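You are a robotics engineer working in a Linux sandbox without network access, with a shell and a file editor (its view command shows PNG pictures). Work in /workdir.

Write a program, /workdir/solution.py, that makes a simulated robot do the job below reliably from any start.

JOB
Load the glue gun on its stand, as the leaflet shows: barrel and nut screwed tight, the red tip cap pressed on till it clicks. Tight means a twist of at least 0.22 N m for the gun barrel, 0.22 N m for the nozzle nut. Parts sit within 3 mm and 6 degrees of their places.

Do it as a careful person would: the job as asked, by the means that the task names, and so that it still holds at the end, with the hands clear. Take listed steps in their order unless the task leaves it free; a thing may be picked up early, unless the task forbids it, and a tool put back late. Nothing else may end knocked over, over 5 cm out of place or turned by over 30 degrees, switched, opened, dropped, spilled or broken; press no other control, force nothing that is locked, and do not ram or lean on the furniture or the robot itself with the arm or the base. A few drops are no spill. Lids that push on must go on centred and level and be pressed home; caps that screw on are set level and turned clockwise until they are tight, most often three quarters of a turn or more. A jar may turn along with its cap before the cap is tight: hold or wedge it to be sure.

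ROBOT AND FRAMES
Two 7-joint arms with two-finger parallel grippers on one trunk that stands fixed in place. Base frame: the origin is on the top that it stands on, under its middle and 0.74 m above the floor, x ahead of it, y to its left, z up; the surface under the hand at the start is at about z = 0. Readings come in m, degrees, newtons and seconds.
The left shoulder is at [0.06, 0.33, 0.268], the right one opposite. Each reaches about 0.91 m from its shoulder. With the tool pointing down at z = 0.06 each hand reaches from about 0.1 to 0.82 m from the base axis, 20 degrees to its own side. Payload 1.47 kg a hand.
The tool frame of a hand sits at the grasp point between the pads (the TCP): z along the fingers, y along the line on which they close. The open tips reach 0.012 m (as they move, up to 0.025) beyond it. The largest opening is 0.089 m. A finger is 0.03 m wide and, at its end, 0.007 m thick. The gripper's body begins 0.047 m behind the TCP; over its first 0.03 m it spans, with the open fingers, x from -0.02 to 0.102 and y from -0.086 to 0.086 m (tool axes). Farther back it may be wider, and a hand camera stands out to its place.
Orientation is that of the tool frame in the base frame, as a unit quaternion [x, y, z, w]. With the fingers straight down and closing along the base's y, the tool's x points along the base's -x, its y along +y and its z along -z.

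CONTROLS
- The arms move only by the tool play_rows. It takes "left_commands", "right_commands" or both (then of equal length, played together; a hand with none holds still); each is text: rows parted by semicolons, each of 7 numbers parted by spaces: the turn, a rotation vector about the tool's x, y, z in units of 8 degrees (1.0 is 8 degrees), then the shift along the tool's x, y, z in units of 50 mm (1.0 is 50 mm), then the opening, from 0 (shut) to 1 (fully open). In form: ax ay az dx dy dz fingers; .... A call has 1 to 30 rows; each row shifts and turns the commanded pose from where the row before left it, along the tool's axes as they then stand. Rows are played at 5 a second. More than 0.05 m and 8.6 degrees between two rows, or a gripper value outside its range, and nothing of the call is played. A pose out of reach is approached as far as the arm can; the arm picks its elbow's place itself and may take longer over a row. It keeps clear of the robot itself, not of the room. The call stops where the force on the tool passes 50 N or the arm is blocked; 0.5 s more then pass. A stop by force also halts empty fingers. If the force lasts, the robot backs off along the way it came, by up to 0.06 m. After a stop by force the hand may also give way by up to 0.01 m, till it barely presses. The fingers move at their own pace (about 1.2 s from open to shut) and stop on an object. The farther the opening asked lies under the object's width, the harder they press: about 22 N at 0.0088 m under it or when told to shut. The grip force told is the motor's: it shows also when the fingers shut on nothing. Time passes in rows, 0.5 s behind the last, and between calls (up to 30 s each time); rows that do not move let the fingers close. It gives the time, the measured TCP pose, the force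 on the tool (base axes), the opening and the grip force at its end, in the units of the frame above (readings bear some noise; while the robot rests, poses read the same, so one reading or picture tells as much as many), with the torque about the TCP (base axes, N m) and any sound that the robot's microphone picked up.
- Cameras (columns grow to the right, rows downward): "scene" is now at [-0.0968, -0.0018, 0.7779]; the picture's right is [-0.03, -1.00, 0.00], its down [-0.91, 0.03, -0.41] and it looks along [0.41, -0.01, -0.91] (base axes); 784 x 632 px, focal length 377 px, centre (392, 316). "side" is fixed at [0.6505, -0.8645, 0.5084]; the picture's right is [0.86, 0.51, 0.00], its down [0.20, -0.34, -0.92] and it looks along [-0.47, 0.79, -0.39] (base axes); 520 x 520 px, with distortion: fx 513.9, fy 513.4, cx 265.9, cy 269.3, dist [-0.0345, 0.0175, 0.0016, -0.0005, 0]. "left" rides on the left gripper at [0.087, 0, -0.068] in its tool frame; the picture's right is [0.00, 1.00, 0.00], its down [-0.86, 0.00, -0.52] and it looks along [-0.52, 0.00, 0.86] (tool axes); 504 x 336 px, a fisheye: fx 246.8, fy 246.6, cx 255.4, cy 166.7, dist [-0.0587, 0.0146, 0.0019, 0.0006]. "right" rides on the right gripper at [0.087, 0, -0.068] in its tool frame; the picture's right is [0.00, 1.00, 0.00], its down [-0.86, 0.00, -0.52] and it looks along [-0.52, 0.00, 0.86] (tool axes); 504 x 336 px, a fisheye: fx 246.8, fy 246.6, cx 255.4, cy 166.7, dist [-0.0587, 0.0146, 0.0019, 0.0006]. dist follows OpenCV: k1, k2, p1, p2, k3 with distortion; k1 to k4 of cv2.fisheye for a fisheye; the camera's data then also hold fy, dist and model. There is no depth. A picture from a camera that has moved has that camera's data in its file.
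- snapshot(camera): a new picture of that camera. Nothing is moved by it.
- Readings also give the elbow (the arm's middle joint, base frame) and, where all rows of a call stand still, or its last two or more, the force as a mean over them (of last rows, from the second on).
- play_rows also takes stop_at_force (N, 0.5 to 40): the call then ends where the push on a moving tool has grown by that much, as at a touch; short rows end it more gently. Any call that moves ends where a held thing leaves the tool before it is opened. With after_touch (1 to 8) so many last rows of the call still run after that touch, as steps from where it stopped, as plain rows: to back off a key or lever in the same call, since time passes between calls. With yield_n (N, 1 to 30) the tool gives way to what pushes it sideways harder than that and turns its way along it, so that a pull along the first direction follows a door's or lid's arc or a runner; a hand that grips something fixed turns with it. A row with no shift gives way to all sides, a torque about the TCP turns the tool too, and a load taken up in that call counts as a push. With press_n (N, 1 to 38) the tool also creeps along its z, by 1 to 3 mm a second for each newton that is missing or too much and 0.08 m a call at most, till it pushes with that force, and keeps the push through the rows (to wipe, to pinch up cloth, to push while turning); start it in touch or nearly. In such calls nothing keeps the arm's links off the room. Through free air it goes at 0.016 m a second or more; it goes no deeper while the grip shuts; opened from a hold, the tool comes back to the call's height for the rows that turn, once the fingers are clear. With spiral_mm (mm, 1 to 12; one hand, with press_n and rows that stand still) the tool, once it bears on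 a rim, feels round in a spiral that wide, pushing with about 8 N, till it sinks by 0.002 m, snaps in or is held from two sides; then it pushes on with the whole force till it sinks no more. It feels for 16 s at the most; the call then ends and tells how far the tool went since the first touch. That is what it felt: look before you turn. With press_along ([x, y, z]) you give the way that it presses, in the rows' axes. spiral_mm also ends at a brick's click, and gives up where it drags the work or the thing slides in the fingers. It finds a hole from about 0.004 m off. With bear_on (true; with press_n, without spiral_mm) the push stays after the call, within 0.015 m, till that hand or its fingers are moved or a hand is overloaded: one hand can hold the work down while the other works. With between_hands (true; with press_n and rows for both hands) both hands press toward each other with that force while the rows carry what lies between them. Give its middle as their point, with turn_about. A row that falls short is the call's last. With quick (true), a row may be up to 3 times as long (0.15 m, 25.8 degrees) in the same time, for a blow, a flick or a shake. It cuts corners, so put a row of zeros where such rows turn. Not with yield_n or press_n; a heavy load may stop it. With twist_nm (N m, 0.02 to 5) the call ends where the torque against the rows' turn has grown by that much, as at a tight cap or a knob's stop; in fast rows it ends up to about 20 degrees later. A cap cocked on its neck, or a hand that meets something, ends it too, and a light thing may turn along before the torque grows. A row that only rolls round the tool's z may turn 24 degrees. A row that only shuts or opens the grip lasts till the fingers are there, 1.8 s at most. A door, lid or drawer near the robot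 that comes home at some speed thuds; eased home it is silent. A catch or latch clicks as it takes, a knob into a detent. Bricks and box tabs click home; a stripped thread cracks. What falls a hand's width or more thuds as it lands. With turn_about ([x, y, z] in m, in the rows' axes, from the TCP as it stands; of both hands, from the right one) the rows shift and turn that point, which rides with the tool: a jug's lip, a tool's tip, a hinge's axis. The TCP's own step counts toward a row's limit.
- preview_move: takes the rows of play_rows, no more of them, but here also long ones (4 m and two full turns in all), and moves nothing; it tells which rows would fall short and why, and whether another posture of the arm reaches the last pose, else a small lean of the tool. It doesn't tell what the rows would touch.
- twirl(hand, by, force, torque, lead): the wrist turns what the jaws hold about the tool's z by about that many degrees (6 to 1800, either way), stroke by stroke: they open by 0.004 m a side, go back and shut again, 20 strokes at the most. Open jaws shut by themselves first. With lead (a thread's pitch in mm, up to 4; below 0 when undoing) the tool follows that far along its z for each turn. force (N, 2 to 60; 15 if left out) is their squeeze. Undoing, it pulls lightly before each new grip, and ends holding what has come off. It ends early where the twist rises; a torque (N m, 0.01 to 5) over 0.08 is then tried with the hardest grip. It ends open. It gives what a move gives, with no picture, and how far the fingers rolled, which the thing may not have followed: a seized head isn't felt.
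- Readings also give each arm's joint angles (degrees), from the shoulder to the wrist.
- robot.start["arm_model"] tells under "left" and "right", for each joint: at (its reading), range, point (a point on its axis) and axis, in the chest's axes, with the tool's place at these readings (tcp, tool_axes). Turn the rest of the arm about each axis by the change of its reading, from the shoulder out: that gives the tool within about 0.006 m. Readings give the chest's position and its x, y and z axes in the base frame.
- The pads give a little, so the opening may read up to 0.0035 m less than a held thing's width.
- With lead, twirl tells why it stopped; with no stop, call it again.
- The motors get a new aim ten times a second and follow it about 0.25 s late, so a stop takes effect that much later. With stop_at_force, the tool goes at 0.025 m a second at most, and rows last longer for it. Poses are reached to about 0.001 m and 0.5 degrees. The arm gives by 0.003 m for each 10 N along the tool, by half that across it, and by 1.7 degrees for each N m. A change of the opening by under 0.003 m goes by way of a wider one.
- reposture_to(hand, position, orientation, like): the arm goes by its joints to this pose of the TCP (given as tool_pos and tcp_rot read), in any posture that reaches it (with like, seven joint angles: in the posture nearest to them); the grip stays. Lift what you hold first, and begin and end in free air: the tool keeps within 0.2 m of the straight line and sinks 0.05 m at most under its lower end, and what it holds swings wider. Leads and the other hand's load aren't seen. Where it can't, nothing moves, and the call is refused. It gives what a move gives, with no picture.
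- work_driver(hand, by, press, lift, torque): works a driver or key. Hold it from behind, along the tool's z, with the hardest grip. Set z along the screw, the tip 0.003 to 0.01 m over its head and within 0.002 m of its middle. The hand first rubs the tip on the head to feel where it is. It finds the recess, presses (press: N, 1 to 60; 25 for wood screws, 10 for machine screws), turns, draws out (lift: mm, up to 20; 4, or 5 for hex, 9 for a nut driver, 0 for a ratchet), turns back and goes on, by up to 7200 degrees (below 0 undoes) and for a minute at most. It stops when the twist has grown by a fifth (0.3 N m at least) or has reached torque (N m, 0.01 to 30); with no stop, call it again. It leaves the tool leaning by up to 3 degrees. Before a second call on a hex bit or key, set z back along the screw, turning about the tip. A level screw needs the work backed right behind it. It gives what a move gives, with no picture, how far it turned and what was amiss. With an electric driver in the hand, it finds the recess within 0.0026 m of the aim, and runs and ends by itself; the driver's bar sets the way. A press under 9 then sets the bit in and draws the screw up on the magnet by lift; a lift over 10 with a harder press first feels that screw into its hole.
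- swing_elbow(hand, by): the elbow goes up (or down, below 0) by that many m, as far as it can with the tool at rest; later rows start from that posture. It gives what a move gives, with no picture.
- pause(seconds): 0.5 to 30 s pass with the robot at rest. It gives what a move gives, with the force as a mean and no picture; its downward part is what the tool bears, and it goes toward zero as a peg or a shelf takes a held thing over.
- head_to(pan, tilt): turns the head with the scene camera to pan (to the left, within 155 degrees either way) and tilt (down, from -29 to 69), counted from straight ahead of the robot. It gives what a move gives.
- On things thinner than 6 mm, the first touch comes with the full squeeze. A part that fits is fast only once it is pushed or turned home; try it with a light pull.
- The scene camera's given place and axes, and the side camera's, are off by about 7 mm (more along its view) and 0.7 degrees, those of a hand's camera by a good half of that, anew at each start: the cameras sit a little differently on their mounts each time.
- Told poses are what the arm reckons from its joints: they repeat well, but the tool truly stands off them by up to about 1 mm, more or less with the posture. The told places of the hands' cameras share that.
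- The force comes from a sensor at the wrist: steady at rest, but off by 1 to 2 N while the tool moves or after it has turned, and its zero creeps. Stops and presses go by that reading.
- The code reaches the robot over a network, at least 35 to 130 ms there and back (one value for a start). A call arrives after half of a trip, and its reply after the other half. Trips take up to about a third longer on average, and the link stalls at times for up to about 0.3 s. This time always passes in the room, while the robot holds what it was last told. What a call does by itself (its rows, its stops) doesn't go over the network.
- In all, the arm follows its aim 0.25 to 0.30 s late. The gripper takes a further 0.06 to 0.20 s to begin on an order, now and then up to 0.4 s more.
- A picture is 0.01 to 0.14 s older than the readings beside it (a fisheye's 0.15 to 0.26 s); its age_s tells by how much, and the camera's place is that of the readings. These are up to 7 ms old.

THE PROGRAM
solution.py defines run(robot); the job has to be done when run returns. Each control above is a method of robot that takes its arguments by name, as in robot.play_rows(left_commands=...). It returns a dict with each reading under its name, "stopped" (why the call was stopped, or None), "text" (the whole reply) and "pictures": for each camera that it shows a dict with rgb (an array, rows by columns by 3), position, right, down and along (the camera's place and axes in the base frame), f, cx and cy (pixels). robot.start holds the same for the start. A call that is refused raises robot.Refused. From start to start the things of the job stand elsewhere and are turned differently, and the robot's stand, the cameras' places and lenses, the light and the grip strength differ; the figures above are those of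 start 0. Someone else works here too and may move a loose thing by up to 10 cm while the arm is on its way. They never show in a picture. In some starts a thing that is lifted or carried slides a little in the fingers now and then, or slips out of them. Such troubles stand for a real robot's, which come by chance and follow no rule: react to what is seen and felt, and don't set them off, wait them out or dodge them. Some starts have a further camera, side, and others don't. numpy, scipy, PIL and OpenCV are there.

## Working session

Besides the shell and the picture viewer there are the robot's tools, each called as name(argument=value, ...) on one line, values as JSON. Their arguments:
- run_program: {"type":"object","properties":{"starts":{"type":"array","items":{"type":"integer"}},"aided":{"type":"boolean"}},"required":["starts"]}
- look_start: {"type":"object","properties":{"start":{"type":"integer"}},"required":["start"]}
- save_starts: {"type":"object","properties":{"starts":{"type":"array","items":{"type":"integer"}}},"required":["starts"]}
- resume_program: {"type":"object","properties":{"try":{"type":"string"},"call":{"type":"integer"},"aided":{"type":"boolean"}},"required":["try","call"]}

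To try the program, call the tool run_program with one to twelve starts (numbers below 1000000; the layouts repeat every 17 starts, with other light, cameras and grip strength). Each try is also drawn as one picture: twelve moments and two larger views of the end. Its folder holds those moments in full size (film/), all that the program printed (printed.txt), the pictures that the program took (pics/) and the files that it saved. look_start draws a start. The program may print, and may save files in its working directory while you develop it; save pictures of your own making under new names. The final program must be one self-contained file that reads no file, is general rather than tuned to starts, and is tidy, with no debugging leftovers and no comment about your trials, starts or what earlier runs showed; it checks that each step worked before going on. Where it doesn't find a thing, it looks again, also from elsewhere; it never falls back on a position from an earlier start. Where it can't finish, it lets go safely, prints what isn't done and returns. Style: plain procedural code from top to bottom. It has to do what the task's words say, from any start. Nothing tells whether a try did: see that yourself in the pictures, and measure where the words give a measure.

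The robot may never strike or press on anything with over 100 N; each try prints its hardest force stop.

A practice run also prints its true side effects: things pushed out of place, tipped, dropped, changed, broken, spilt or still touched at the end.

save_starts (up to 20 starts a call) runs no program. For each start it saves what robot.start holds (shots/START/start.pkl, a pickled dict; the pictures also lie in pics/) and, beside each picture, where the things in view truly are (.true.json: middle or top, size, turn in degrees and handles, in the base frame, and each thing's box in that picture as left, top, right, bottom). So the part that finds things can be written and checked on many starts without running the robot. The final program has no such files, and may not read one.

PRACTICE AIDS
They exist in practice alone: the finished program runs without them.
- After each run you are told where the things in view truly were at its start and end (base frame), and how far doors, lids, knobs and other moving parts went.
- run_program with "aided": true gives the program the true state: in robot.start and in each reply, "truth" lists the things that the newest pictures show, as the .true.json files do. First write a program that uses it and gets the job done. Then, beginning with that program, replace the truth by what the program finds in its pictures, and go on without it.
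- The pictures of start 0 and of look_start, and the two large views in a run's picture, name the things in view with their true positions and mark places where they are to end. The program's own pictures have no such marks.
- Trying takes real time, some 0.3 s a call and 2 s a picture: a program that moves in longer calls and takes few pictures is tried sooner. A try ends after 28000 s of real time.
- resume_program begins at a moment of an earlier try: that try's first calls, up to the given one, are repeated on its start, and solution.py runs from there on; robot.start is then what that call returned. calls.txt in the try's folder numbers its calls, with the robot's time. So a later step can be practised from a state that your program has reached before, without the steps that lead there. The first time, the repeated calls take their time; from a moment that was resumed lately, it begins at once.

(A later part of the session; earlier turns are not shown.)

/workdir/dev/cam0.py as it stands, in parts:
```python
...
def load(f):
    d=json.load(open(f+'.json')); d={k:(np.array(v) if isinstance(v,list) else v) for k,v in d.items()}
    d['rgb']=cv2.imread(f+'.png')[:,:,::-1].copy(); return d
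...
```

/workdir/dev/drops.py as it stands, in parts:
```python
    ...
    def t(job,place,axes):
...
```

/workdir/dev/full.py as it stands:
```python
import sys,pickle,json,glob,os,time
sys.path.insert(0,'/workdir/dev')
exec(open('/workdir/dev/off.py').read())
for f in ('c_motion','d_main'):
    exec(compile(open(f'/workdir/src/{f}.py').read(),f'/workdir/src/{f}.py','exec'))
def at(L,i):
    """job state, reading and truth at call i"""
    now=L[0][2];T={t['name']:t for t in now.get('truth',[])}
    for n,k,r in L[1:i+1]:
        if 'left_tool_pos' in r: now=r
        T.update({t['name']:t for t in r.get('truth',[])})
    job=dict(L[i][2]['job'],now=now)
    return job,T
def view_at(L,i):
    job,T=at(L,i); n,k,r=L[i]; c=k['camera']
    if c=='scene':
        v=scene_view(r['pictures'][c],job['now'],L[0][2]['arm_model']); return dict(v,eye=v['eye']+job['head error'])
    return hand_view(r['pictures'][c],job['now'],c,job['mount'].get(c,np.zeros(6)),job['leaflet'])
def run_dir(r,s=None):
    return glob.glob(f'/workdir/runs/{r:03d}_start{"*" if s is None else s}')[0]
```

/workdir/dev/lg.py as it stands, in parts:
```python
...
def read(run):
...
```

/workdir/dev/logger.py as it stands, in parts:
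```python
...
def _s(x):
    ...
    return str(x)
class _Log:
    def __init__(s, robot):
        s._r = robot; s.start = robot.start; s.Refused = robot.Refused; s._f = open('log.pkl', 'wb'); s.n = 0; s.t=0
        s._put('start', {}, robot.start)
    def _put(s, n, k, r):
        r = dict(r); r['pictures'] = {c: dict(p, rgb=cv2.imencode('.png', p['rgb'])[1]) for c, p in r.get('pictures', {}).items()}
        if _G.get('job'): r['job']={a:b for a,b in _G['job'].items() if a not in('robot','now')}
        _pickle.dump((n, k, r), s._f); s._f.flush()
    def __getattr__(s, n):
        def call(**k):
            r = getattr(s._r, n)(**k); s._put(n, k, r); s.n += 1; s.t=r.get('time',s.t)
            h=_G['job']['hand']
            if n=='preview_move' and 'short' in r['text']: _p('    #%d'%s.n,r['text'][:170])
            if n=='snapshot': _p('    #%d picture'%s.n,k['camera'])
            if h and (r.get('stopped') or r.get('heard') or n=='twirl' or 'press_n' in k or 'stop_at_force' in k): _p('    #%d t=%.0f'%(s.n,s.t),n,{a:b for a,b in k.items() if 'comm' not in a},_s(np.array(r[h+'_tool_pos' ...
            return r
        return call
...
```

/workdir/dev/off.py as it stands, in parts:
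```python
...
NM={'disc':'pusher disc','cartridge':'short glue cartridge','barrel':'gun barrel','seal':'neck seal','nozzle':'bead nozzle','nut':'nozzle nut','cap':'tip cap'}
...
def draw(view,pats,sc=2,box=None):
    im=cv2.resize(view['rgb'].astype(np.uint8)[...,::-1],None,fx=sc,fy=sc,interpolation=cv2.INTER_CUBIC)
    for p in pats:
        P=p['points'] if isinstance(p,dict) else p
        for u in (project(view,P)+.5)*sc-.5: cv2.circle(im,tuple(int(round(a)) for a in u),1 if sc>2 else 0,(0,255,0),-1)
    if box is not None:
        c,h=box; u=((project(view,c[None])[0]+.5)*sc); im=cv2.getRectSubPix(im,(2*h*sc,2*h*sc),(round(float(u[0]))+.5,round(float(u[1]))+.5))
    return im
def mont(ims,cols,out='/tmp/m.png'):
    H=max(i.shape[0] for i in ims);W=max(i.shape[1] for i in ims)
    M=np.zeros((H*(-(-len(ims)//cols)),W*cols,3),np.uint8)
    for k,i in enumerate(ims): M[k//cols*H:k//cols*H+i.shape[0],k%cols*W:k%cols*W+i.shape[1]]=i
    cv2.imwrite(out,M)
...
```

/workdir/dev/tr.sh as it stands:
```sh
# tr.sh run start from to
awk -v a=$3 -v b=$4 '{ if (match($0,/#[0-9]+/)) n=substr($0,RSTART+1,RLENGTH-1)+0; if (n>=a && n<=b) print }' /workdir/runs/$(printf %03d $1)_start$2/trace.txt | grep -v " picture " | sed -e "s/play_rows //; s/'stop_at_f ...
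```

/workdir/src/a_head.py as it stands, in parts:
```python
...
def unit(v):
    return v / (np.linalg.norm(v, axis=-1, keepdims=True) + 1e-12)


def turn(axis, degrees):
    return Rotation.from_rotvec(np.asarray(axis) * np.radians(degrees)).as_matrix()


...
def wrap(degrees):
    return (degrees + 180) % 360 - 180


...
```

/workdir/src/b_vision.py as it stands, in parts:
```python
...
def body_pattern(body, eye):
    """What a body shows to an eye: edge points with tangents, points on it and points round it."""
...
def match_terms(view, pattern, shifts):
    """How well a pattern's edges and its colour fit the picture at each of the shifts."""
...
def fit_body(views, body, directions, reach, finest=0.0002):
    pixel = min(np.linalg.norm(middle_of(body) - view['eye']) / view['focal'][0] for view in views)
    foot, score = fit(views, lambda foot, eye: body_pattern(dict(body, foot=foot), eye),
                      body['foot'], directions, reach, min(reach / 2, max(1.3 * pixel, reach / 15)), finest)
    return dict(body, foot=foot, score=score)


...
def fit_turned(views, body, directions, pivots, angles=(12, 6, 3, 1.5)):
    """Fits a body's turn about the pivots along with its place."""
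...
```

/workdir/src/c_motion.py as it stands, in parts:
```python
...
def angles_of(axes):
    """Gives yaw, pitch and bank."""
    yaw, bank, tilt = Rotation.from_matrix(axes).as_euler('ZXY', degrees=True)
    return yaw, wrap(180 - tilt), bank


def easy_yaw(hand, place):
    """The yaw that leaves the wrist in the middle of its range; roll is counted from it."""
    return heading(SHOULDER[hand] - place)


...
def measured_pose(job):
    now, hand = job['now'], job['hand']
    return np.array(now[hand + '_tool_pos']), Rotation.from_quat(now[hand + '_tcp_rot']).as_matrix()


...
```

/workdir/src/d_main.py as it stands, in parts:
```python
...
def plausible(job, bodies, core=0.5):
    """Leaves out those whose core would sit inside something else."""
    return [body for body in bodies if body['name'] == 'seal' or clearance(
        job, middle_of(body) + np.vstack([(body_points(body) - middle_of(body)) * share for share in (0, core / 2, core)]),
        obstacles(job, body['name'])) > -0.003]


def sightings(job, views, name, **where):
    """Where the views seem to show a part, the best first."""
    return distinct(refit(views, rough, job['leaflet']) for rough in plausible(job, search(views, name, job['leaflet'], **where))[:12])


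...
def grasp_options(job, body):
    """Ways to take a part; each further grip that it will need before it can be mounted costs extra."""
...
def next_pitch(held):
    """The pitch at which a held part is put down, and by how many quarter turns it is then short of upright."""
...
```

run_program(starts=[31,19,17,25,18,28], aided=true)

```text
start 31: the program ran to its end; ended at 421 s after 247 calls; force stops 0; side effects: pressed on wallx+ with the arm or base; picture: runs/012_start31/film.png
truly, at the start (base frame, m): pusher disc middle [0.156, 0.197, 0.009], turned -159.0 degrees; short glue cartridge middle [0.189, -0.229, 0.051], turned 45.0 degrees; neck seal middle [0.471, -0.196, 0.015], turned -52.0 degrees; bead nozzle middle [0.156, -0.066, 0.008], turned 56.0 degrees; gun barrel middle [0.21, 0.029, 0.05], turned -44.0 degrees; nozzle nut middle [0.402, -0.075, 0.015], turned -90.0 degrees; tip cap middle [0.47, -0.286, 0.01], turned -109.0 degrees; leaflet middle [0.506, 0.086, 0.133], turned -46.0 degrees
truly, at the end (base frame, m): pusher disc middle [0.156, 0.197, 0.009], turned -159.0 degrees; short glue cartridge middle [0.189, -0.229, 0.051], turned 45.0 degrees; neck seal middle [0.471, -0.196, 0.015], turned -52.0 degrees; bead nozzle middle [0.156, -0.066, 0.008], turned 56.0 degrees; gun barrel middle [0.21, 0.029, 0.05], turned -44.0 degrees; nozzle nut middle [0.402, -0.075, 0.015], turned -90.0 degrees; tip cap middle [0.47, -0.286, 0.01], turned -109.0 degrees; leaflet middle [0.506, 0.086, 0.133], turned -46.0 degrees
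Stopped: neither hand gets there. Not done: disc, cartridge, barrel, seal, nozzle, nut, cap.

start 19: the program ran to its end; ended at 594 s after 169 calls; force stops 0; side effects: none; picture: runs/012_start19/film.png
truly, at the start (base frame, m): pusher disc middle [0.391, -0.08, 0.009], turned -102.0 degrees; short glue cartridge middle [0.144, -0.212, 0.051], turned 131.0 degrees; neck seal middle [0.482, -0.208, 0.015], turned -46.0 degrees; bead nozzle middle [0.349, -0.031, 0.034], turned 64.0 degrees; gun barrel middle [0.19, 0.036, 0.05], turned 3.0 degrees; nozzle nut middle [0.535, -0.325, 0.015], turned 168.0 degrees; tip cap middle [0.369, -0.185, 0.01], turned 144.0 degrees; leaflet middle [0.503, 0.086, 0.133], turned -43.0 degrees
truly, at the end (base frame, m): pusher disc middle [0.282, -0.114, 0.061], turned -46.0 degrees; short glue cartridge middle [0.221, -0.179, 0.023], turned -53.0 degrees; neck seal middle [0.482, -0.208, 0.015], turned -46.0 degrees; bead nozzle middle [0.349, -0.031, 0.034], turned 64.0 degrees; gun barrel middle [0.19, 0.036, 0.05], turned 3.0 degrees; nozzle nut middle [0.535, -0.325, 0.015], turned 168.0 degrees; tip cap middle [0.369, -0.185, 0.01], turned 144.0 degrees
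Stopped: the cartridge is nowhere to be seen. Not done: cartridge, barrel, seal, nozzle, nut, cap.

start 17: the program ran to its end; ended at 241 s after 106 calls; force stops 0; side effects: none; picture: runs/012_start17/film.png
truly, at the start (base frame, m): pusher disc middle [0.275, -0.24, 0.009], turned 161.0 degrees; short glue cartridge middle [0.201, 0.069, 0.051], turned 149.0 degrees; neck seal middle [0.472, -0.192, 0.021], turned -57.0 degrees; bead nozzle middle [0.431, -0.132, 0.034], turned 26.0 degrees; gun barrel middle [0.127, -0.159, 0.05], turned 91.0 degrees; nozzle nut middle [0.369, -0.034, 0.015], turned 4.0 degrees; tip cap middle [0.353, -0.279, 0.01], turned -79.0 degrees; leaflet middle [0.543, 0.029, 0.133], turned -51.0 degrees
truly, at the end (base frame, m): pusher disc middle [0.067, -0.009, 0.009], turned 114.0 degrees; short glue cartridge middle [0.201, 0.069, 0.051], turned 149.0 degrees; neck seal middle [0.472, -0.192, 0.021], turned -57.0 degrees; bead nozzle middle [0.431, -0.132, 0.034], turned 26.0 degrees; gun barrel middle [0.127, -0.159, 0.05], turned 91.0 degrees; nozzle nut middle [0.369, -0.034, 0.015], turned 4.0 degrees; tip cap middle [0.353, -0.279, 0.01], turned -79.0 degrees
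Stopped: the disc is nowhere to be seen. Not done: disc, cartridge, barrel, seal, nozzle, nut, cap.

start 25: the program ran to its end; ended at 767 s after 283 calls; force stops 0; side effects: none; picture: runs/012_start25/film.png
truly, at the start (base frame, m): pusher disc middle [0.378, 0.266, 0.009], turned 149.0 degrees; short glue cartridge middle [0.521, 0.369, 0.051], turned 13.0 degrees; neck seal middle [0.212, -0.056, 0.015], turned -128.0 degrees; bead nozzle middle [0.301, 0.256, 0.034], turned 31.0 degrees; gun barrel middle [0.509, 0.193, 0.05], turned -22.0 degrees; nozzle nut middle [0.374, 0.054, 0.015], turned -5.0 degrees; tip cap middle [0.392, 0.216, 0.01], turned -121.0 degrees; leaflet middle [0.603, 0.021, 0.133], turned -132.0 degrees
truly, at the end (base frame, m): pusher disc middle [0.31, 0.143, 0.061], turned -160.0 degrees; short glue cartridge middle [0.31, 0.144, 0.103], turned -147.0 degrees; neck seal middle [0.135, 0.322, 0.011], turned -23.0 degrees; bead nozzle middle [0.301, 0.256, 0.034], turned 31.0 degrees; gun barrel middle [0.31, 0.143, 0.091], turned -64.0 degrees; nozzle nut middle [0.369, 0.077, 0.015], turned -5.0 degrees; tip cap middle [0.392, 0.216, 0.01], turned -121.0 degrees
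Stopped: the seal is nowhere to be seen. Not done: seal, nozzle, nut, cap.

start 18: the program ran to its end; ended at 1161 s after 429 calls; force stops 1, the hardest at 50 N; side effects: none; picture: runs/012_start18/film.png
truly, at the start (base frame, m): pusher disc middle [0.343, -0.232, 0.009], turned 28.0 degrees; short glue cartridge middle [0.133, 0.114, 0.051], turned 17.0 degrees; neck seal middle [0.46, -0.18, 0.027], turned -45.0 degrees; bead nozzle middle [0.326, -0.335, 0.034], turned 174.0 degrees; gun barrel middle [0.461, -0.084, 0.05], turned -145.0 degrees; nozzle nut middle [0.355, -0.036, 0.015], turned 24.0 degrees; tip cap middle [0.286, -0.4, 0.01], turned 151.0 degrees; leaflet middle [0.541, 0.062, 0.133], turned -47.0 degrees
truly, at the end (base frame, m): pusher disc middle [0.282, -0.115, 0.061], turned -138.0 degrees; short glue cartridge middle [0.281, -0.115, 0.103], turned 43.0 degrees; neck seal middle [0.281, -0.114, 0.144], turned 20.0 degrees; bead nozzle middle [0.218, -0.197, 0.008], turned 118.0 degrees; gun barrel middle [0.281, -0.115, 0.091], turned 10.0 degrees; nozzle nut middle [0.355, -0.036, 0.015], turned 24.0 degrees; tip cap middle [0.286, -0.4, 0.01], turned 151.0 degrees
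Stopped: the nozzle won't go on. Not done: nozzle, nut, cap.

start 28: the program ran to its end; ended at 904 s after 351 calls; force stops 0; side effects: none; picture: runs/012_start28/film.png
truly, at the start (base frame, m): pusher disc middle [0.408, -0.109, 0.009], turned -109.0 degrees; short glue cartridge middle [0.345, 0.044, 0.051], turned 19.0 degrees; neck seal middle [0.482, -0.211, 0.015], turned -48.0 degrees; bead nozzle middle [0.523, -0.117, 0.034], turned -135.0 degrees; gun barrel middle [0.218, 0.045, 0.05], turned -89.0 degrees; nozzle nut middle [0.119, -0.011, 0.015], turned -174.0 degrees; tip cap middle [0.353, -0.27, 0.01], turned -149.0 degrees; leaflet middle [0.5, 0.104, 0.133], turned -45.0 degrees
truly, at the end (base frame, m): pusher disc middle [0.281, -0.115, 0.061], turned -117.0 degrees; short glue cartridge middle [0.281, -0.114, 0.103], turned 74.0 degrees; neck seal middle [0.282, -0.114, 0.144], turned -174.0 degrees; bead nozzle middle [0.282, -0.114, 0.181], turned 17.0 degrees; gun barrel middle [0.281, -0.115, 0.091], turned -125.0 degrees; nozzle nut middle [0.281, -0.115, 0.147], turned -68.0 degrees; tip cap middle [0.282, -0.114, 0.213], turned -88.0 degrees
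The glue gun is loaded.
```

```bash
cd /workdir; sed -i 's/ | cut -c1/ | sed -e "s\/hand would fall short\/SHORT\/; s\/(1 is at the shoulder)\/\/; s\/; another posture.*\/\/" | cut -c1/' dev/tr.sh; sh dev/tr.sh 12 31 0 110 150 | grep -v settle | head -48; grep -c . runs/012_start31/trace.txt; grep -i "blocked\|stopped" runs/012_start31/trace.txt | cut -c1-250 | head -5
```

```text
#34 t=78 inspect  seal [473.9 -198.0 20.0] -> True {seal [471.5 -197.0 15.0] axis:[108.9 2.2 994.0] score:0.9322}
#34 t=78 locate  seal view ->
#38 t=117 inspect  nozzle [155.7 -66.5 6.9] -> True {nozzle [182.5 -85.2 10.9] axis:[-808.0 576.4 -121.9] score:0.973} cpu 24
#38 t=117 locate  nozzle view -> None  cpu 54
#38 t=117 survey  ->
{[438.5 20.6 0.0] yaw:-46 score:0.1282}
{[479.4 -200.3 0.0] yaw:-44.5 score:0.6267}
{left:{[281.3 -115.2 0.0] yaw:134.7} right:{[281.7 -114.6 0.0] yaw:134.8}}
{left:[-2.4 5.4 6.6 -3.6 -7.6 -0.4] right:[-5.7 0.0 9.9 -4.9 -2.6 -0.4]}
{disc [156.9 197.4 0.0] score:0.8531}
{cap [469.8 -287.4 0.0] score:0.8956}
{nut [402.7 -76.0 0.0] score:1.082}
{cartridge [188.0 -229.2 0.0] score:0.9807}
{barrel [210.8 29.0 0.0] score:0.7605}
{seal [471.5 -197.0 15.0] axis:[108.9 2.2 994.0] score:0.9322}
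{nozzle [182.5 -85.2 10.9] axis:[-808.0 576.4 -121.9] score:0.973} cpu 71
#39 t=117 choose  -> <right [161.0 195.0 29.0] roll 71 pitch -38 bank 0 cost 10.0 room 40 w34 p7>
    #42 right SHORT: row 2, 3, 4 (row 2: the arm would meet the other arm; short by 0.008 m and 5.0 degrees
    #43 right SHORT: row 2, 3, 4, 5, 6 (row 2: the arm would meet the other arm; short by 0.009 m and 10.0 degrees
    #47 left SHORT: row 17 (row 17: the arm would meet the robot's body; short by 0.03 m and 0.0 degrees
    #48 left SHORT: row 17 (row 17: joint 2, 4 at its end ; short by 0.034 m and 0.0 degrees
#49 t=157 choose  -> <left [157.0 197.0 28.0] roll 74 pitch 12 bank 0 cost 9.5 room 35 w34 p7>
    #50 t=164 {} [156.2 199.5 53.3] F [0.9, -0.5, 1.1] w 0.0487 0.0  24 (left hand): the arm was blocked (forearm on something outside); the com  
#50 t=164 take  disc -> False | held
    #51 t=165 {} [155.0 199.9 63.8] F [1.0, -0.5, 1.0] w 0.0887 0.7  2 (left hand): the arm was blocked; the commanded pose is now the measured   
    #53 t=166 {} [153.5 202.6 68.8] F [1.1, -0.7, 1.4] w 0.0887 0.1  2 (left hand): the arm was blocked (forearm on something outside); the comm  
#54 t=166 inspect  disc [156.9 197.4 8.5] -> True {disc [156.5 196.5 0.0] score:1.193}
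    #55 left SHORT: row 9 (row 9: joint 4 at its end ; short by 0.011 m and 0.0 degrees
    #56 left SHORT: row 19 (row 19: joint 2, 4 at its end ; short by 0.035 m and 0.0 degrees
#57 t=166 choose  -> <left [157.0 197.0 28.0] roll 74 pitch 12 bank 0 cost 9.5 room 35 w34 p7>
    #58 t=179 {} [152.3 204.0 73.1] F [1.3, -0.5, 1.2] w 0.0887 0.1  2 (left hand): the arm was blocked (forearm on something outside); the comm  
    #60 left SHORT: row 9 (row 9: joint 4 at its end ; short by 0.013 m and 0.0 degrees
    #61 left SHORT: row 19 (row 19: joint 2, 4 at its end ; short by 0.035 m and 0.0 degrees
#62 t=179 choose  -> <left [157.0 197.0 28.0] roll 74 pitch 12 bank 0 cost 9.5 room 35 w34 p7>
    #63 t=184 {} [151.2 205.3 78.6] F [0.9, -0.1, 1.2] w 0.0528 1.7  2 (left hand): the arm was blocked (forearm on something outside); the comm  
#63 t=184 take  disc -> False | held
    #64 t=185 {} [149.8 207.8 82.1] F [1.4, -0.3, 0.8] w 0.0887 0.0  2 (left hand): the arm was blocked (forearm on something outside); the comm  
    #66 t=186 {} [149.3 208.9 86.7] F [0.8, -0.8, 1.2] w 0.0887 0.1  2 (left hand): the arm was blocked (forearm on something outside); the comm  
#67 t=186 inspect  disc [156.5 196.5 8.5] -> True {disc [156.5 196.7 0.0] score:1.208}
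    #68 left SHORT: row 9 (row 9: joint 4 at its end ; short by 0.011 m and 0.0 degrees
    #69 left SHORT: row 19 (row 19: joint 2, 4 at its end ; short by 0.035 m and 0.0 degrees
#70 t=186 choose  -> <left [157.0 197.0 28.0] roll 74 pitch 12 bank 0 cost 9.5 room 35 w34 p7>
    #71 t=199 {} [149.3 211.3 85.1] F [0.7, -0.2, 1.2] w 0.0887 0.1  1 (left hand): the arm was blocked (forearm on something outside); the comm  
    #73 left SHORT: row 9 (row 9: joint 4 at its end ; short by 0.013 m and 0.0 degrees
    #74 left SHORT: row 19 (row 19: joint 2, 4 at its end ; short by 0.035 m and 0.0 degrees
#75 t=199 choose  -> <left [157.0 197.0 28.0] roll 74 pitch 12 bank 0 cost 9.5 room 35 w34 p7>
    #76 t=205 {} [148.0 218.1 80.2] F [0.9, -0.7, 1.2] w 0.0887 0.1  1 (left hand): the arm was blocked (forearm on something outside); the comm  
#76 t=205 take  disc -> False | held
283
    #50 t=164 play_rows {} [156.2 199.5 53.3] F [0.9, -0.5, 1.1] w 0.0487 0.0 stopped in row 24 (left hand): the arm was blocked (forearm on something outside); the com  
    #51 t=165 play_rows {} [155.0 199.9 63.8] F [1.0, -0.5, 1.0] w 0.0887 0.7 stopped in row 2 (left hand): the arm was blocked; the commanded pose is now the measured   
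    #53 t=166 play_rows {} [153.5 202.6 68.8] F [1.1, -0.7, 1.4] w 0.0887 0.1 stopped in row 2 (left hand): the arm was blocked (forearm on something outside); the comm  
    #58 t=179 play_rows {} [152.3 204.0 73.1] F [1.3, -0.5, 1.2] w 0.0887 0.1 stopped in row 2 (left hand): the arm was blocked (forearm on something outside); the comm  
    #63 t=184 play_rows {} [151.2 205.3 78.6] F [0.9, -0.1, 1.2] w 0.0528 1.7 stopped in row 2 (left hand): the arm was blocked (forearm on something outside); the comm  
```

View /workdir/runs/012_start31/film.png

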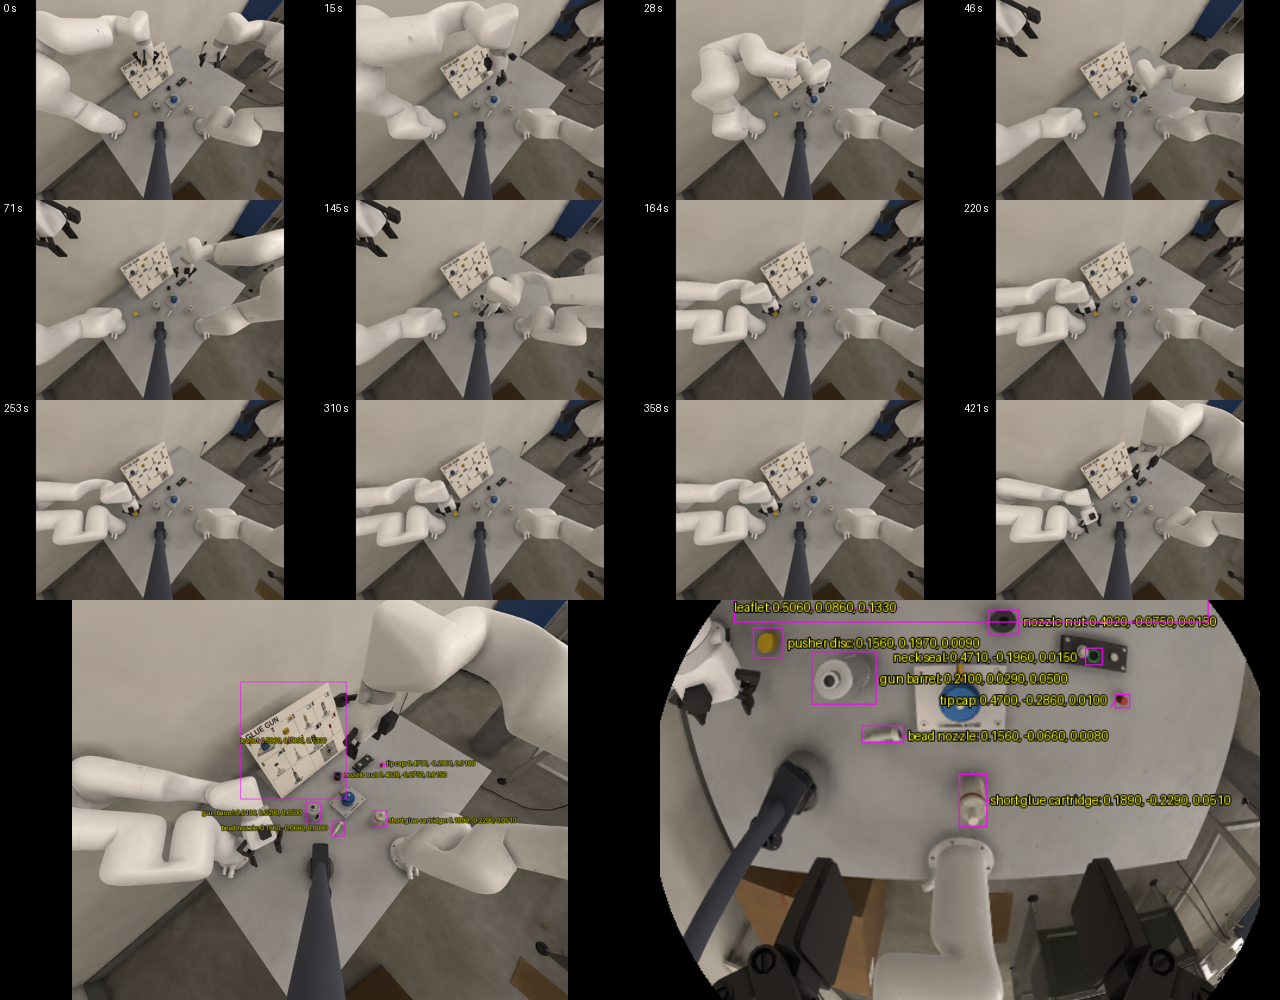

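```bash
cd /workdir && cat > dev/elbow.py <<'EOF'
exec(open('/workdir/dev/full.py').read())
import pickle
def light(run):
    L=[];f=open(run+'/log.pkl','rb')
    while True:
        try: n,k,r=pickle.load(f)
        except Exception: break
        r['pictures']={}; L.append((n,k,r))
    return L
def el(L,a,b):
  for i,(n,k,r) in enumerate(L):
    if a<=i<=b and 'left_elbow' in r and i and r['job']['hand']:
        h=r['job']['hand']; lf=L[-1][2]['job']['leaflet']; e=np.array(r[h+'_elbow']); p=np.array(r[h+'_tool_pos'])
        an=np.array(angles_of(Rotation.from_quat(r[h+'_tcp_rot']).as_matrix())); an[0]=wrap(an[0]-easy_yaw(h,p))
        print(i,n[:4],h[0],(p*1000).round(),an.round(),'J',np.round(r[h+'_joint angles']),'elbow',(e*1000).round(),'depth %.0f'%((e-lf['foot'])@turn(Z,lf['yaw'])[:,1]*1000))
if __name__=='__main__' and len(sys.argv)>4:
    el(light(run_dir(int(sys.argv[1]),int(sys.argv[2]))),int(sys.argv[3]),int(sys.argv[4]))
EOF
python3 dev/elbow.py 12 31 1 58; python3 dev/elbow.py 11 14 41 62; python3 - <<'EOF'
import pickle
s=pickle.load(open('/workdir/shots/0/start.pkl','rb'))
for k,v in s['arm_model']['left'].items(): print(k,v)
print(s['arm_model']['right']['range'])
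EOF
```

```text
1 play l [453.  93. 350.] [-149.    0.    0.] J [  26.   -4.    5.  101.    0.   82. -149.] elbow [ 88. 312. 564.] depth -50
2 repo l [240. 331. 550.] [-90.  -0.  -0.] J [  2. -36.  -1.  91.  -0. 125. -89.] elbow [-72. 335. 535.] depth -149
3 play r [ 434. -330.  350.] [180.   0.   0.] J [  56.  -30.  -42.  116.  -20.   87. -161.] elbow [  27. -445.  541.] depth -619
4 repo r [ 240. -330.  550.] [90.  0.  0.] J [  2. -36.  -1.  91.  -0. 125. -89.] elbow [ -71. -334.  535.] depth -613
6 repo l [261. -73. 360.] [-0.  0. -0.] J [ 60.  -5.   3. 101.   0.  84.  -0.] elbow [ 71. 306. 565.] depth -66
7 play l [ 284. -115.  250.] [-60.  -0.   0.] J [ 58.   4.   5. 108.  -0.  68. -59.] elbow [ 95. 263. 556.] depth -79
9 play l [ 282. -115.  140.] [-90.   0.   0.] J [ 60.  11.   4. 118.  -1.  50. -89.] elbow [112. 234. 545.] depth -87
11 play l [ 284. -115.  140.] [-0. -0.  0.] J [ 65.  11.  -2. 118.   1.  50.  -1.] elbow [107. 232. 545.] depth -92
13 play l [ 283. -116.  140.] [90.  0.  0.] J [ 76.  12. -13. 118.   3.  50.  88.] elbow [ 98. 228. 545.] depth -101
15 play l [ 284. -114.  250.] [120.   0.   0.] J [ 77.   4. -14. 108.   1.  67. 119.] elbow [ 89. 261. 556.] depth -84
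17 play l [ 283. -114.  350.] [120.   0.   0.] J [ 76.   4. -13.  92.   1.  84. 119.] elbow [ 89. 265. 557.] depth -81
18 repo l [240. 330. 550.] [-90.  -0.  -0.] J [  2. -36.  -1.  91.  -0. 125. -89.] elbow [-71. 334. 535.] depth -149
19 repo r [ 283. -115.  360.] [ 0. -0. -0.] J [ 42. -32.   1. 125.   1.  88.  -1.] elbow [ -23. -404.  544.] depth -627
20 play r [ 284. -115.  251.] [-60.   0.   0.] J [ 29. -34.  12. 143.   7.  70.  53.] elbow [ -49. -379.  541.] depth -628
22 play r [ 282. -116.  139.] [-90.  -0.   0.] J [ 23. -26.  21. 156.  12.  49.  81.] elbow [ -25. -346.  553.] depth -588
24 play r [ 284. -115.  140.] [ 0. -0.  0.] J [ 39. -24.   5. 156.   3.  48.  -2.] elbow [  -1. -372.  556.] depth -589
26 play r [ 283. -115.  140.] [90.  0.  0.] J [ 55. -25. -11. 156.  -7.  48. -85.] elbow [  24. -400.  555.] depth -590
28 play r [ 283. -115.  251.] [120.   0.   0.] J [  62.  -34.  -15.  143.   -9.   70. -112.] elbow [  13. -443.  539.] depth -628
30 play r [ 426. -178.  159.] [-23.   0.  -0.] J [ 28.  -9.  -5. 138.  -1.  50.  23.] elbow [  68. -331.  566.] depth -511
31 play r [ 474. -199.  160.] [-70.  -0.   0.] J [ 22.  -2.  -5. 131.  -0.  51.  71.] elbow [ 102. -317.  562.] depth -477
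33 play r [ 474. -198.  160.] [70.  0.  0.] J [ 23.  -2.  -5. 131.  -0.  51. -69.] elbow [ 101. -318.  563.] depth -478
35 play r [156. -65. 160.] [-70.   0.   0.] J [ 39. -38.  30. 158.  22.  58.  52.] elbow [ -70. -402.  526.] depth -659
37 play r [156. -68. 159.] [70.  0.  0.] J [ 67. -34.   3. 159.   2.  55. -71.] elbow [  11. -442.  540.] depth -629
40 play r [157. 130. 159.] [70.  0. -0.] J [ 70.   5.   8. 123.  -1.  52. -70.] elbow [  79. -255.  555.] depth -450
44 play r [157. 129. 160.] [71.  0. -0.] J [ 70.   5.   8. 123.  -1.  52. -70.] elbow [  79. -256.  556.] depth -451
45 repo r [ 240. -330.  550.] [90. -0. -0.] J [  2. -36.  -1.  91.  -0. 125. -89.] elbow [ -71. -334.  535.] depth -613
46 repo l [260. -73. 360.] [0. 0. 0.] J [ 62.  -5.   2. 101.   0.  84.   0.] elbow [ 71. 306. 564.] depth -66
50 play l [156. 200.  53.] [74. 12. -0.] J [ 77. -66. -65. 181. -52.  64.  93.] elbow [ 49. 592. 409.] depth 117
51 play l [155. 200.  64.] [74. 12. -0.] J [ 76. -69. -61. 181. -49.  68.  93.] elbow [ 43. 598. 396.] depth 117
53 play l [154. 203.  69.] [74. 11. -1.] J [ 76. -70. -59. 181. -47.  70.  93.] elbow [ 39. 600. 392.] depth 115
58 play l [152. 204.  73.] [74. 11. -1.] J [ 76. -72. -57. 181. -45.  72.  93.] elbow [ 36. 602. 386.] depth 114
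41 play r [156. 197. 350.] [-80.  -0.   0.] J [53. 14. 32. 82. -7. 87. 85.] elbow [ 106. -222.  541.] depth -407
42 repo r [ 240. -330.  550.] [90. -0.  0.] J [  1. -36.  -0.  91.  -0. 125. -89.] elbow [ -71. -334.  535.] depth -612
43 repo l [260. -73. 360.] [ 0. -0. -0.] J [ 61.  -5.   2. 101.   0.  84.   0.] elbow [ 70. 308. 565.] depth -61
49 play l [153. 188.  57.] [123. -25.  -0.] J [ 40. -32.  43. 173.   7.  52. 135.] elbow [-57. 381. 537.] depth -101
51 play l [153. 187.  57.] [123. -25.  -0.] J [ 40. -32.  43. 173.   7.  52. 135.] elbow [-57. 382. 537.] depth -100
52 play l [152. 189.  30.] [123. -25.  -0.] J [ 39. -22.  42. 174.  -0.  43. 142.] elbow [-20. 351. 554.] depth -96
53 play l [152. 189.  30.] [123. -25.  -0.] J [ 40. -22.  42. 174.  -0.  43. 142.] elbow [-20. 351. 554.] depth -96
58 play l [ 129. -105.  381.] [-12. -25.  -0.] J [100. -27. -17. 125.  -5.  56.  -8.] elbow [ 91. 416. 551.] depth 29
59 play l [ 125. -146.   54.] [-30. -25.   0.] J [112.  16. -29. 137.  72.  19. -94.] elbow [ 37. 207. 538.] depth -156
60 play l [ 126. -146.   30.] [-30. -25.   0.] J [ 110.   20.  -26.  135.   80.   20. -101.] elbow [ 33. 186. 527.] depth -173
61 play l [ 126. -146.   30.] [-30. -25.   0.] J [ 110.   20.  -26.  135.   80.   20. -101.] elbow [ 33. 186. 527.] depth -173
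62 play l [ 125. -146.   59.] [-30. -25.   0.] J [112.  14. -28. 137.  70.  19. -92.] elbow [ 40. 211. 540.] depth -151
at [28.35, 9.39, 12.83, 90.27, -2.14, 80.61, -138.64]
range [[-175.0, 175.0], [-116.0, 118.0], [-175.0, 175.0], [-3.0, 181.0], [-175.0, 175.0], [-95.0, 178.0], [-175.0, 175.0]]
point [[0.06, 0.33, 0.0], [0.06, 0.33, 0.0], [0.1021, 0.3073, 0.2891], [0.141, 0.2731, 0.2808], [0.406, 0.0436, 0.3011], [0.406, 0.0436, 0.3011], [0.4631, -0.0066, 0.204]]
axis [[0.0, 0.0, -1.0], [0.4748, 0.8801, 0.0], [-0.1436, 0.0775, -0.9866], [0.6557, 0.7541, -0.0362], [-0.7405, 0.6518, 0.1637], [0.6608, 0.7506, 0.0006], [0.0, -0.0008, 1.0]]
slides [False, False, False, False, False, False, False]
tcp [0.4631, -0.0064, 0.0542]
tool_axes [[-1.0, -0.0001, 0.0], [-0.0001, 1.0, 0.0008], [0.0, 0.0008, -1.0]]
[[-175.0, 175.0], [-116.0, 118.0], [-175.0, 175.0], [-3.0, 181.0], [-175.0, 175.0], [-95.0, 178.0], [-175.0, 175.0]]
```

```bash
cd /workdir && cat > dev/s.sh <<'EOF'
# short trace: s.sh run start from to
sh dev/tr.sh $1 $2 $3 $4 ${5:-165} | grep -v "settle\|SHORT\|check_hold\|lower_home\|sf: [45]}.* [0-9.]*$" | awk '{k=$3; if(k=="choose"){c=$0; next} if(c!=""){print c; c=""} print}' | sed 's/ t=[0-9]*//; s/  */ /g; s/bank -*0 //; s/\.[0-9]\([] ]\)/\1/g'
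EOF
grep -n "DROPPED\|do_step" runs/012_start18/trace.txt | cut -c1-60 | tr '\n' ' '; echo; n=$(grep "do_step  seal" runs/012_start18/trace.txt | cut -d' ' -f1 | tr -d '#'); sh dev/s.sh 12 18 $((n+15)) $((n+130)) | head -50
```

```text
32:DROPPED disc 0.012 61:#74 t=154 do_step  disc -> None  cpu 21 70:DROPPED cartridge 0.0 91:#108 t=228 do_step  cartridge -> None  cpu 37 100:DROPPED barrel 0.05 149:#173 t=498 do_step  barrel -> None  cpu 113 161:DROPPED seal 0.0 207:#242 t=634 do_step  seal -> None  cpu 30 217:DROPPED nozzle 0.03 
#265 inspect nozzle [224 -200 6] False -> True {nozzle [243 -172 10] axis:[-562 -818 -121] score:1.16} cpu 19
#265 inspect nozzle [268 -140 271] -> True {nozzle [243 -172 10] axis:[-562 -818 -121] score:1.16} cpu 42
#272 choose -> <right [235 -216 37] roll -154 pitch 35 bank 30 cost 40 room 13 w12 p7>
#279 take nozzle -> False | held
#283 inspect nozzle [224 -199 6] -> True {nozzle [242 -172 10] axis:[-562 -818 -121] score:1.123} cpu 15
#290 choose -> <right [234 -216 37] roll -154 pitch 35 bank 30 cost 40 room 13 w12 p7>
#297 take nozzle -> False | held
#301 inspect nozzle [223 -199 6] -> True {nozzle [242 -172 10] axis:[-562 -818 -121] score:1.071} cpu 16
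#308 choose -> <right [234 -214 37] roll -153 pitch 35 bank 30 cost 40 room 13 w12 p7>
#315 take nozzle -> False | held
#319 inspect nozzle [223 -199 6] -> True {nozzle [238 -170 10] axis:[-518 -846 -121] score:1.146} cpu 15
#326 choose -> <right [233 -213 37] roll -152 pitch 35 bank 30 cost 40 room 13 w12 p7>
#333 take nozzle -> False | held
#337 inspect nozzle [221 -198 6] -> True {nozzle [234 -167 10] axis:[-473 -872 -121] score:1.099} cpu 16
#344 choose -> <right [231 -211 37] roll -149 pitch 35 bank 30 cost 39 room 13 w12 p7>
#351 take nozzle -> False | held
#355 inspect nozzle [218 -196 6] -> True {nozzle [234 -167 10] axis:[-473 -872 -121] score:1.087} cpu 19
#362 choose -> <right [230 -211 37] roll -149 pitch 35 bank 30 cost 39 room 13 w12 p7>
#369 take nozzle -> False | held
```

```bash
cd /workdir && sh dev/tr.sh 12 18 266 279 170; echo; sh dev/s.sh 12 18 40 242 | grep -v "press_n\|height_on"; grep -h "50 N\|passed" runs/012_start18/trace.txt | cut -c1-250
```

```text
    #266 right SHORT: row 17 (row 17: joint 4, 7 at its end ; short by 0.047 m and 0.0 degrees
#267 t=699 choose  -> <right [235.0 -216.0 37.0] roll -154 pitch 35 bank 30 cost 40.3 room 13 w12.2 p7>
    #271 right SHORT: row 3 (row 3: the arm would meet the robot's body; short by 0.046 m and 0.0 degrees
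#272 t=727 choose  -> <right [235.0 -216.0 37.0] roll -154 pitch 35 bank 30 cost 40.3 room 13 w12.2 p7>
    #276 t=736 {sf: 5} [234.9 -214.7 37.4] F [-0.2, 0.2, -0.1] w 0.0259 0.0
#279 t=740 take  nozzle -> False | held

#40 choose -> <right [281 -115 78] roll 0 pitch 0 cost 0 room 61 >
DROPPED disc 0.012
#48 inspect disc [282 -103 164] -> False
#56 inspect disc [346 99 8] -> True {disc [345 97 0] score:1.144}
#56 locate disc ->
#60 choose -> <left [344 98 26] roll -101 pitch 0 cost 4 room 9 w34 p7>
#66 take disc -> True | held {disc [-0 -0 26] axis:[-0 0 -1000] score:1.325}
#67 choose -> <left [281 -115 78] roll 0 pitch 0 cost 0 room 49 >
 #71 {sf: 8} [281 -115 78] F [-0.7, 2.0, 6] w 0.0336 27.9
#74 do_step disc -> None cpu 21
#78 choose -> <left [133 114 70] roll -19 pitch 0 cost 0 room 52 w39 p7>
#84 take cartridge -> True | held {cartridge [1 -0 70] axis:[-1 0 -1000] score:1.192}
#85 choose -> <left [281 -114 123] roll -0 pitch 0 cost 0 room 73 >
DROPPED cartridge 0.0
 #90 {} [282 -115 178] F [0.4, 0.3, -0] w 0.0234 1 3 (left hand): the force on the tool passed its limit at 50 N (the readings 
#93 inspect cartridge [281 -115 215] -> True {cartridge [281 -114 52] score:1.035} cpu 23
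#97 choose -> <left [282 -115 122] roll 3 pitch 0 cost 0 room 70 w39 p7>
#103 take cartridge -> True | held {cartridge [-0 0 69] axis:[0 -0 -1000] score:1.013}
 #105 {sf: 8} [282 -116 121] F [-1.0, 1.9, 5] w 0.0392 27.5
#108 do_step cartridge -> None cpu 37
#112 choose -> <left [460 -85 82] roll -44 pitch 0 cost 0 room 48 w51 p7>
#118 take barrel -> True | held {barrel [0 0 81] axis:[0 0 -1000] score:0.9382}
#119 choose -> <left [281 -114 123] roll -0 pitch 0 cost 0 room 75 >
DROPPED barrel 0.05
#131 inspect barrel [387 -134 27] False -> True {barrel [367 -88 27] axis:[390 -920 0] score:0.7038} cpu 43
#131 inspect barrel [329 -121 311] -> True {barrel [367 -88 27] axis:[390 -920 0] score:0.7038} cpu 83
#138 choose -> <right [396 -154 46] roll -95 pitch 30 cost 11 room 18 w51 p7>
#144 take barrel -> True | held {barrel [-51 0 52] axis:[864 -0 -502] score:0.6541}
#145 choose -> <right [186 77 71] roll 0 pitch -60 cost 3 room 30 >
#149 put_down -> [196 91 78]
#153 inspect barrel [196 91 78] -> True {barrel [196 89 0] score:0.9788}
#157 choose -> <right [197 89 82] roll -2 pitch 0 cost 4 room 92 w51 p7>
#163 take barrel -> True | held {barrel [0 -0 81] axis:[-2 0 -1000] score:1.086}
#164 choose -> <right [281 -115 123] roll 0 pitch 0 cost 0 room 81 >
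 #168 {sf: 8} [280 -115 128] F [-0.5, 0.0, 0] w 0.0514 27 30 (right hand): TOUCH
 #169 twirl {'hand': 'right', 'by': 900, 'force': 20, 'torque': 0.3, 'lead': 2} [281 -114 125] F [-0.7, 0.6, 1] w 0.0651 0 None 900.0
 #170 twirl {'hand': 'right', 'by': 900, 'force': 20, 'torque': 0.3, 'lead': 2} [281 -115 124] F [-0.6, -0.1, 0] w 0.0651 0 the twist at the wrist
#170 screw_tight -> True
#173 do_step barrel -> None cpu 113
#181 choose -> <right [459 -179 50] roll -61 pitch 0 cost 4 room 32 w21 p7>
#187 take seal -> True | held {seal [0 0 26] axis:[-1 0 -1000] score:1.076}
#188 choose -> <right [281 -115 167] roll 0 pitch 0 cost 0 room 114 >
DROPPED seal 0.0
#196 inspect seal [281 -114 255] -> True {seal [282 -112 150] axis:[136 539 830] score:0.6889}
#204 choose -> <right [282 -107 177] roll 22 pitch 38 bank 6 cost 16 room 4 w21 p7>
#210 take seal -> True | held {seal [13 0 24] axis:[-82 -0 -996] score:0.7412}
#211 choose -> <right [188 53 25] roll 0 pitch 0 cost 1 room 51 >
 #213 {sf: 3} [187 53 25] F [-0.1, 0.0, 0] w 0.022 28 16 (right hand): TOUCH
#215 put_down -> [192 65 4]
#219 inspect seal [192 65 4] -> True {seal [192 66 0] score:1.09}
#227 choose -> <right [192 67 26] roll -2 pitch 0 cost 4 room 52 w21 p7>
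#233 take seal -> True | held {seal [0 0 26] axis:[1 -0 -1000] score:0.7779}
#234 choose -> <right [281 -115 167] roll 0 pitch 0 cost 0 room 114 >
 #238 {sf: 8} [281 -114 177] F [0.3, -0.4, 0] w 0.022 28 7 (right hand): TOUCH
#242 do_step seal -> None cpu 30
    #90 t=180 play_rows {} [282.3 -115.0 178.2] F [0.4, 0.3, -0.3] w 0.0234 1.4 stopped in row 3 (left hand): the force on the tool passed its limit at 50 N (the readings  
```

```bash
cd /workdir && for s in 19 17 25; do grep "DROPPED\|inspect" runs/012_start$s/trace.txt | tac | awk '{print} /DROPPED/{exit}' | tac | head -4 | cut -c1-120; done; cat > /tmp/a.py <<'EOF'
exec(open('/workdir/dev/full.py').read())
ims=[]
for s,name in((19,'cartridge'),(17,'disc'),(25,'seal')):
    L=read(run_dir(12,s)); t=at(L,len(L)-1)[1][NM[name]]; c=np.array(t['centre']); print(t)
    C=[]
    for i,(n,k,r) in enumerate(L):
        if n=='snapshot' and k['camera']!='scene':
            job,T=at(L,i)
            if NM[name] in T and np.linalg.norm(T[NM[name]]['centre']-c)<0.003: C.append((np.linalg.norm((measured_pose(job)[0]-c)[:2]),i))
    for d,i in sorted(C)[:2]:
        v=view_at(L,i); print(s,i,d)
        ring=np.array([[np.cos(a),np.sin(a),0] for a in np.linspace(0,6.28,40)])
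        P=[ring*.056,ring*.065+[.06,.33,0]]
        ims.append(draw(v,P,2,(c,110)))
mont(ims,3)
EOF
OMP_NUM_THREADS=1 python3 /tmp/a.py
```

```text
DROPPED cartridge 0.012
#100 t=200 inspect  cartridge [271.4 -123.1 214.3] -> False None cpu 23
#108 t=259 inspect  cartridge [221.9 -183.4 20.1] -> False None cpu 18
#113 t=290 inspect  cartridge [230.4 -609.4 20.1] -> False None cpu 16
DROPPED disc 0.012
#48 t=97 inspect  disc [271.3 -111.2 164.2] -> False None cpu 3
#56 t=117 inspect  disc [280.0 -396.0 0.0] -> False None cpu 1
#60 t=126 inspect  disc [391.3 -93.3 0.0] -> False None cpu 1
DROPPED seal 0.012
#210 t=575 inspect  seal [305.2 151.2 255.3] -> False None cpu 2
#222 t=606 inspect  seal [137.4 323.5 12.9] False -> False None cpu 2
#222 t=606 inspect  seal [280.0 396.0 0.0] -> False None cpu 3
{'name': 'short glue cartridge', 'centre': [0.221, -0.179, 0.023], 'size': [0.04, 0.04, 0.102], 'yaw': -53.0, 'tilt': 98, 'foot_top_z': [-0.012, 0.057]}
19 106 0.005021951811795901
19 108 0.005028916384272062
{'name': 'pusher disc', 'centre': [0.067, -0.009, 0.009], 'size': [0.035, 0.035, 0.018], 'yaw': 114.0, 'tilt': 0, 'foot_top_z': [0.0, 0.018]}
17 84 0.20693960471596537
17 82 0.20738922344229946
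{'name': 'neck seal', 'centre': [0.135, 0.322, 0.011], 'size': [0.022, 0.022, 0.006], 'yaw': -23.0, 'tilt': 90, 'foot_top_z': [0.0, 0.022]}
25 247 0.1342657067161976
25 245 0.134268872044119
```

View /tmp/m.png

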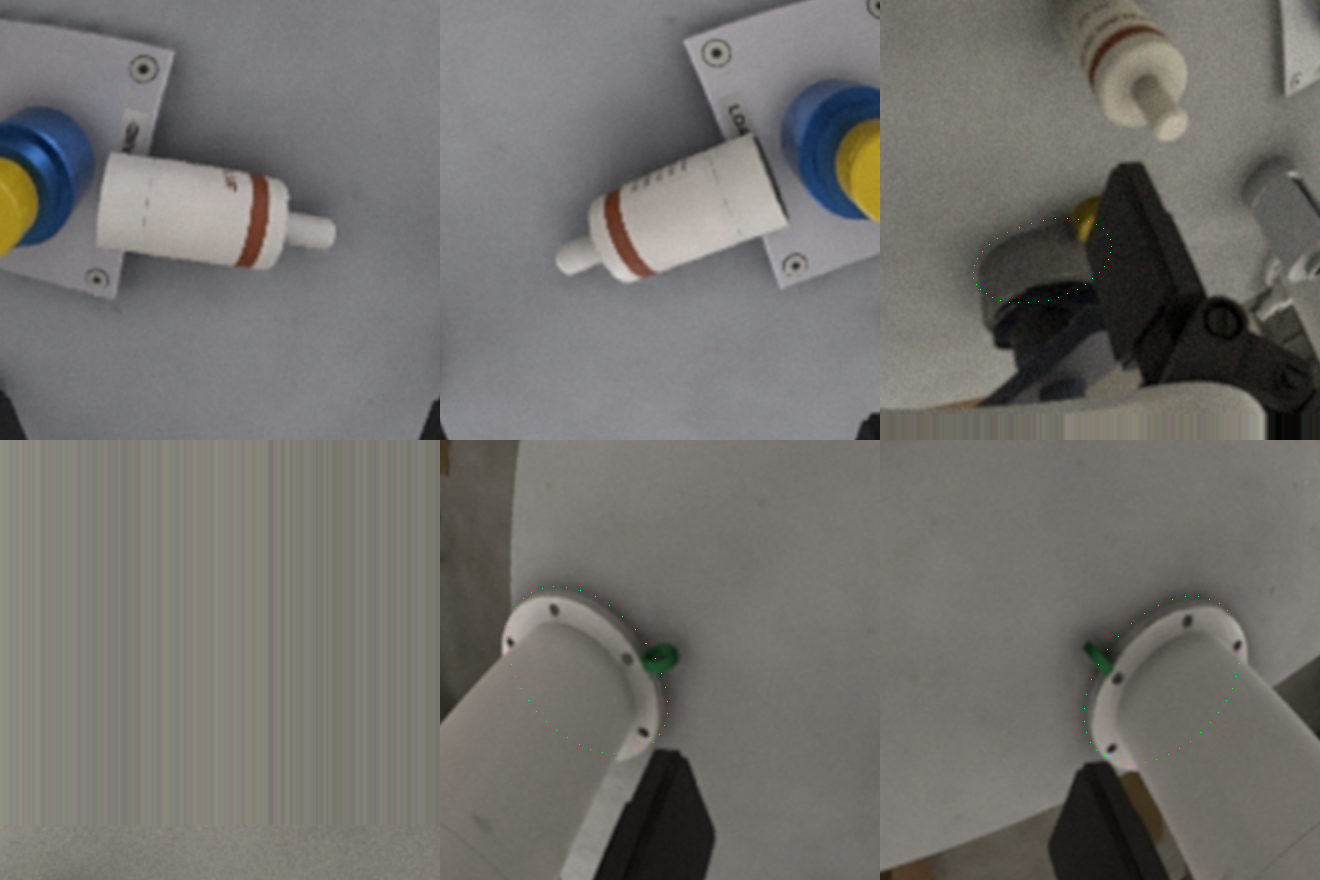

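```bash
cd /workdir && cat >> dev/full.py <<'EOF'
_lg=open('/workdir/dev/logger.py').read(); exec(_lg[_lg.index('def _s'):_lg.index('class _Log')])
def show(job,b,n=3):
    t=time.time(); O=grasp_options(job,b); print(_s(b),len(O),'%.1fs'%(time.time()-t))
    for o in sorted(O,key=lambda o:o['cost'])[:n]: print('  ',_s(o),_s(dict(foot=(b['foot']-o['place'])@o['axes'])),'%.0f %d'%next_pitch(dict(b,axis=b['axis']@o['axes'],grip=o['grip'])))
EOF
cat > /tmp/a.py <<'EOF'
exec(open('/workdir/dev/full.py').read())
L=read(run_dir(12,19)); job,T=at(L,108); V=[view_at(L,i) for i in(106,108)]
G=sightings(job,V,'cartridge',fallen=True,near=np.array([.222,-.183,0]),rings=0)
for g in G[:3]:
    print(_s(g),[np.ravel(match_terms(v,body_pattern(g,v['eye']),np.zeros((1,3)))) for v in V])
    r=fit_body(V,g,[X,Y,Z],.012); a=unit(np.cross(g['axis'],Z)); l=fit_turned(V,r,[X,Y,Z],[a,Z],(12,12,6,3)); print('  ',_s(r),_s(l),[len(plausible(job,[b],.9)) for b in(g,r,l)])
EOF
OMP_NUM_THREADS=1 python3 /tmp/a.py
```

```text
{cartridge [254.6 -143.6 20.1] axis:[-662.6 -749.0 0.0] score:0.7427} [array([0.23, 0.76, 0.02]), array([0.35, 0.82, 0.01])]
   {cartridge [254.0 -143.5 23.5] axis:[-662.6 -749.0 0.0] score:0.7886} {cartridge [255.0 -142.7 31.0] axis:[-654.5 -739.7 -156.4] score:1.063} [0, 0, 0]
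```

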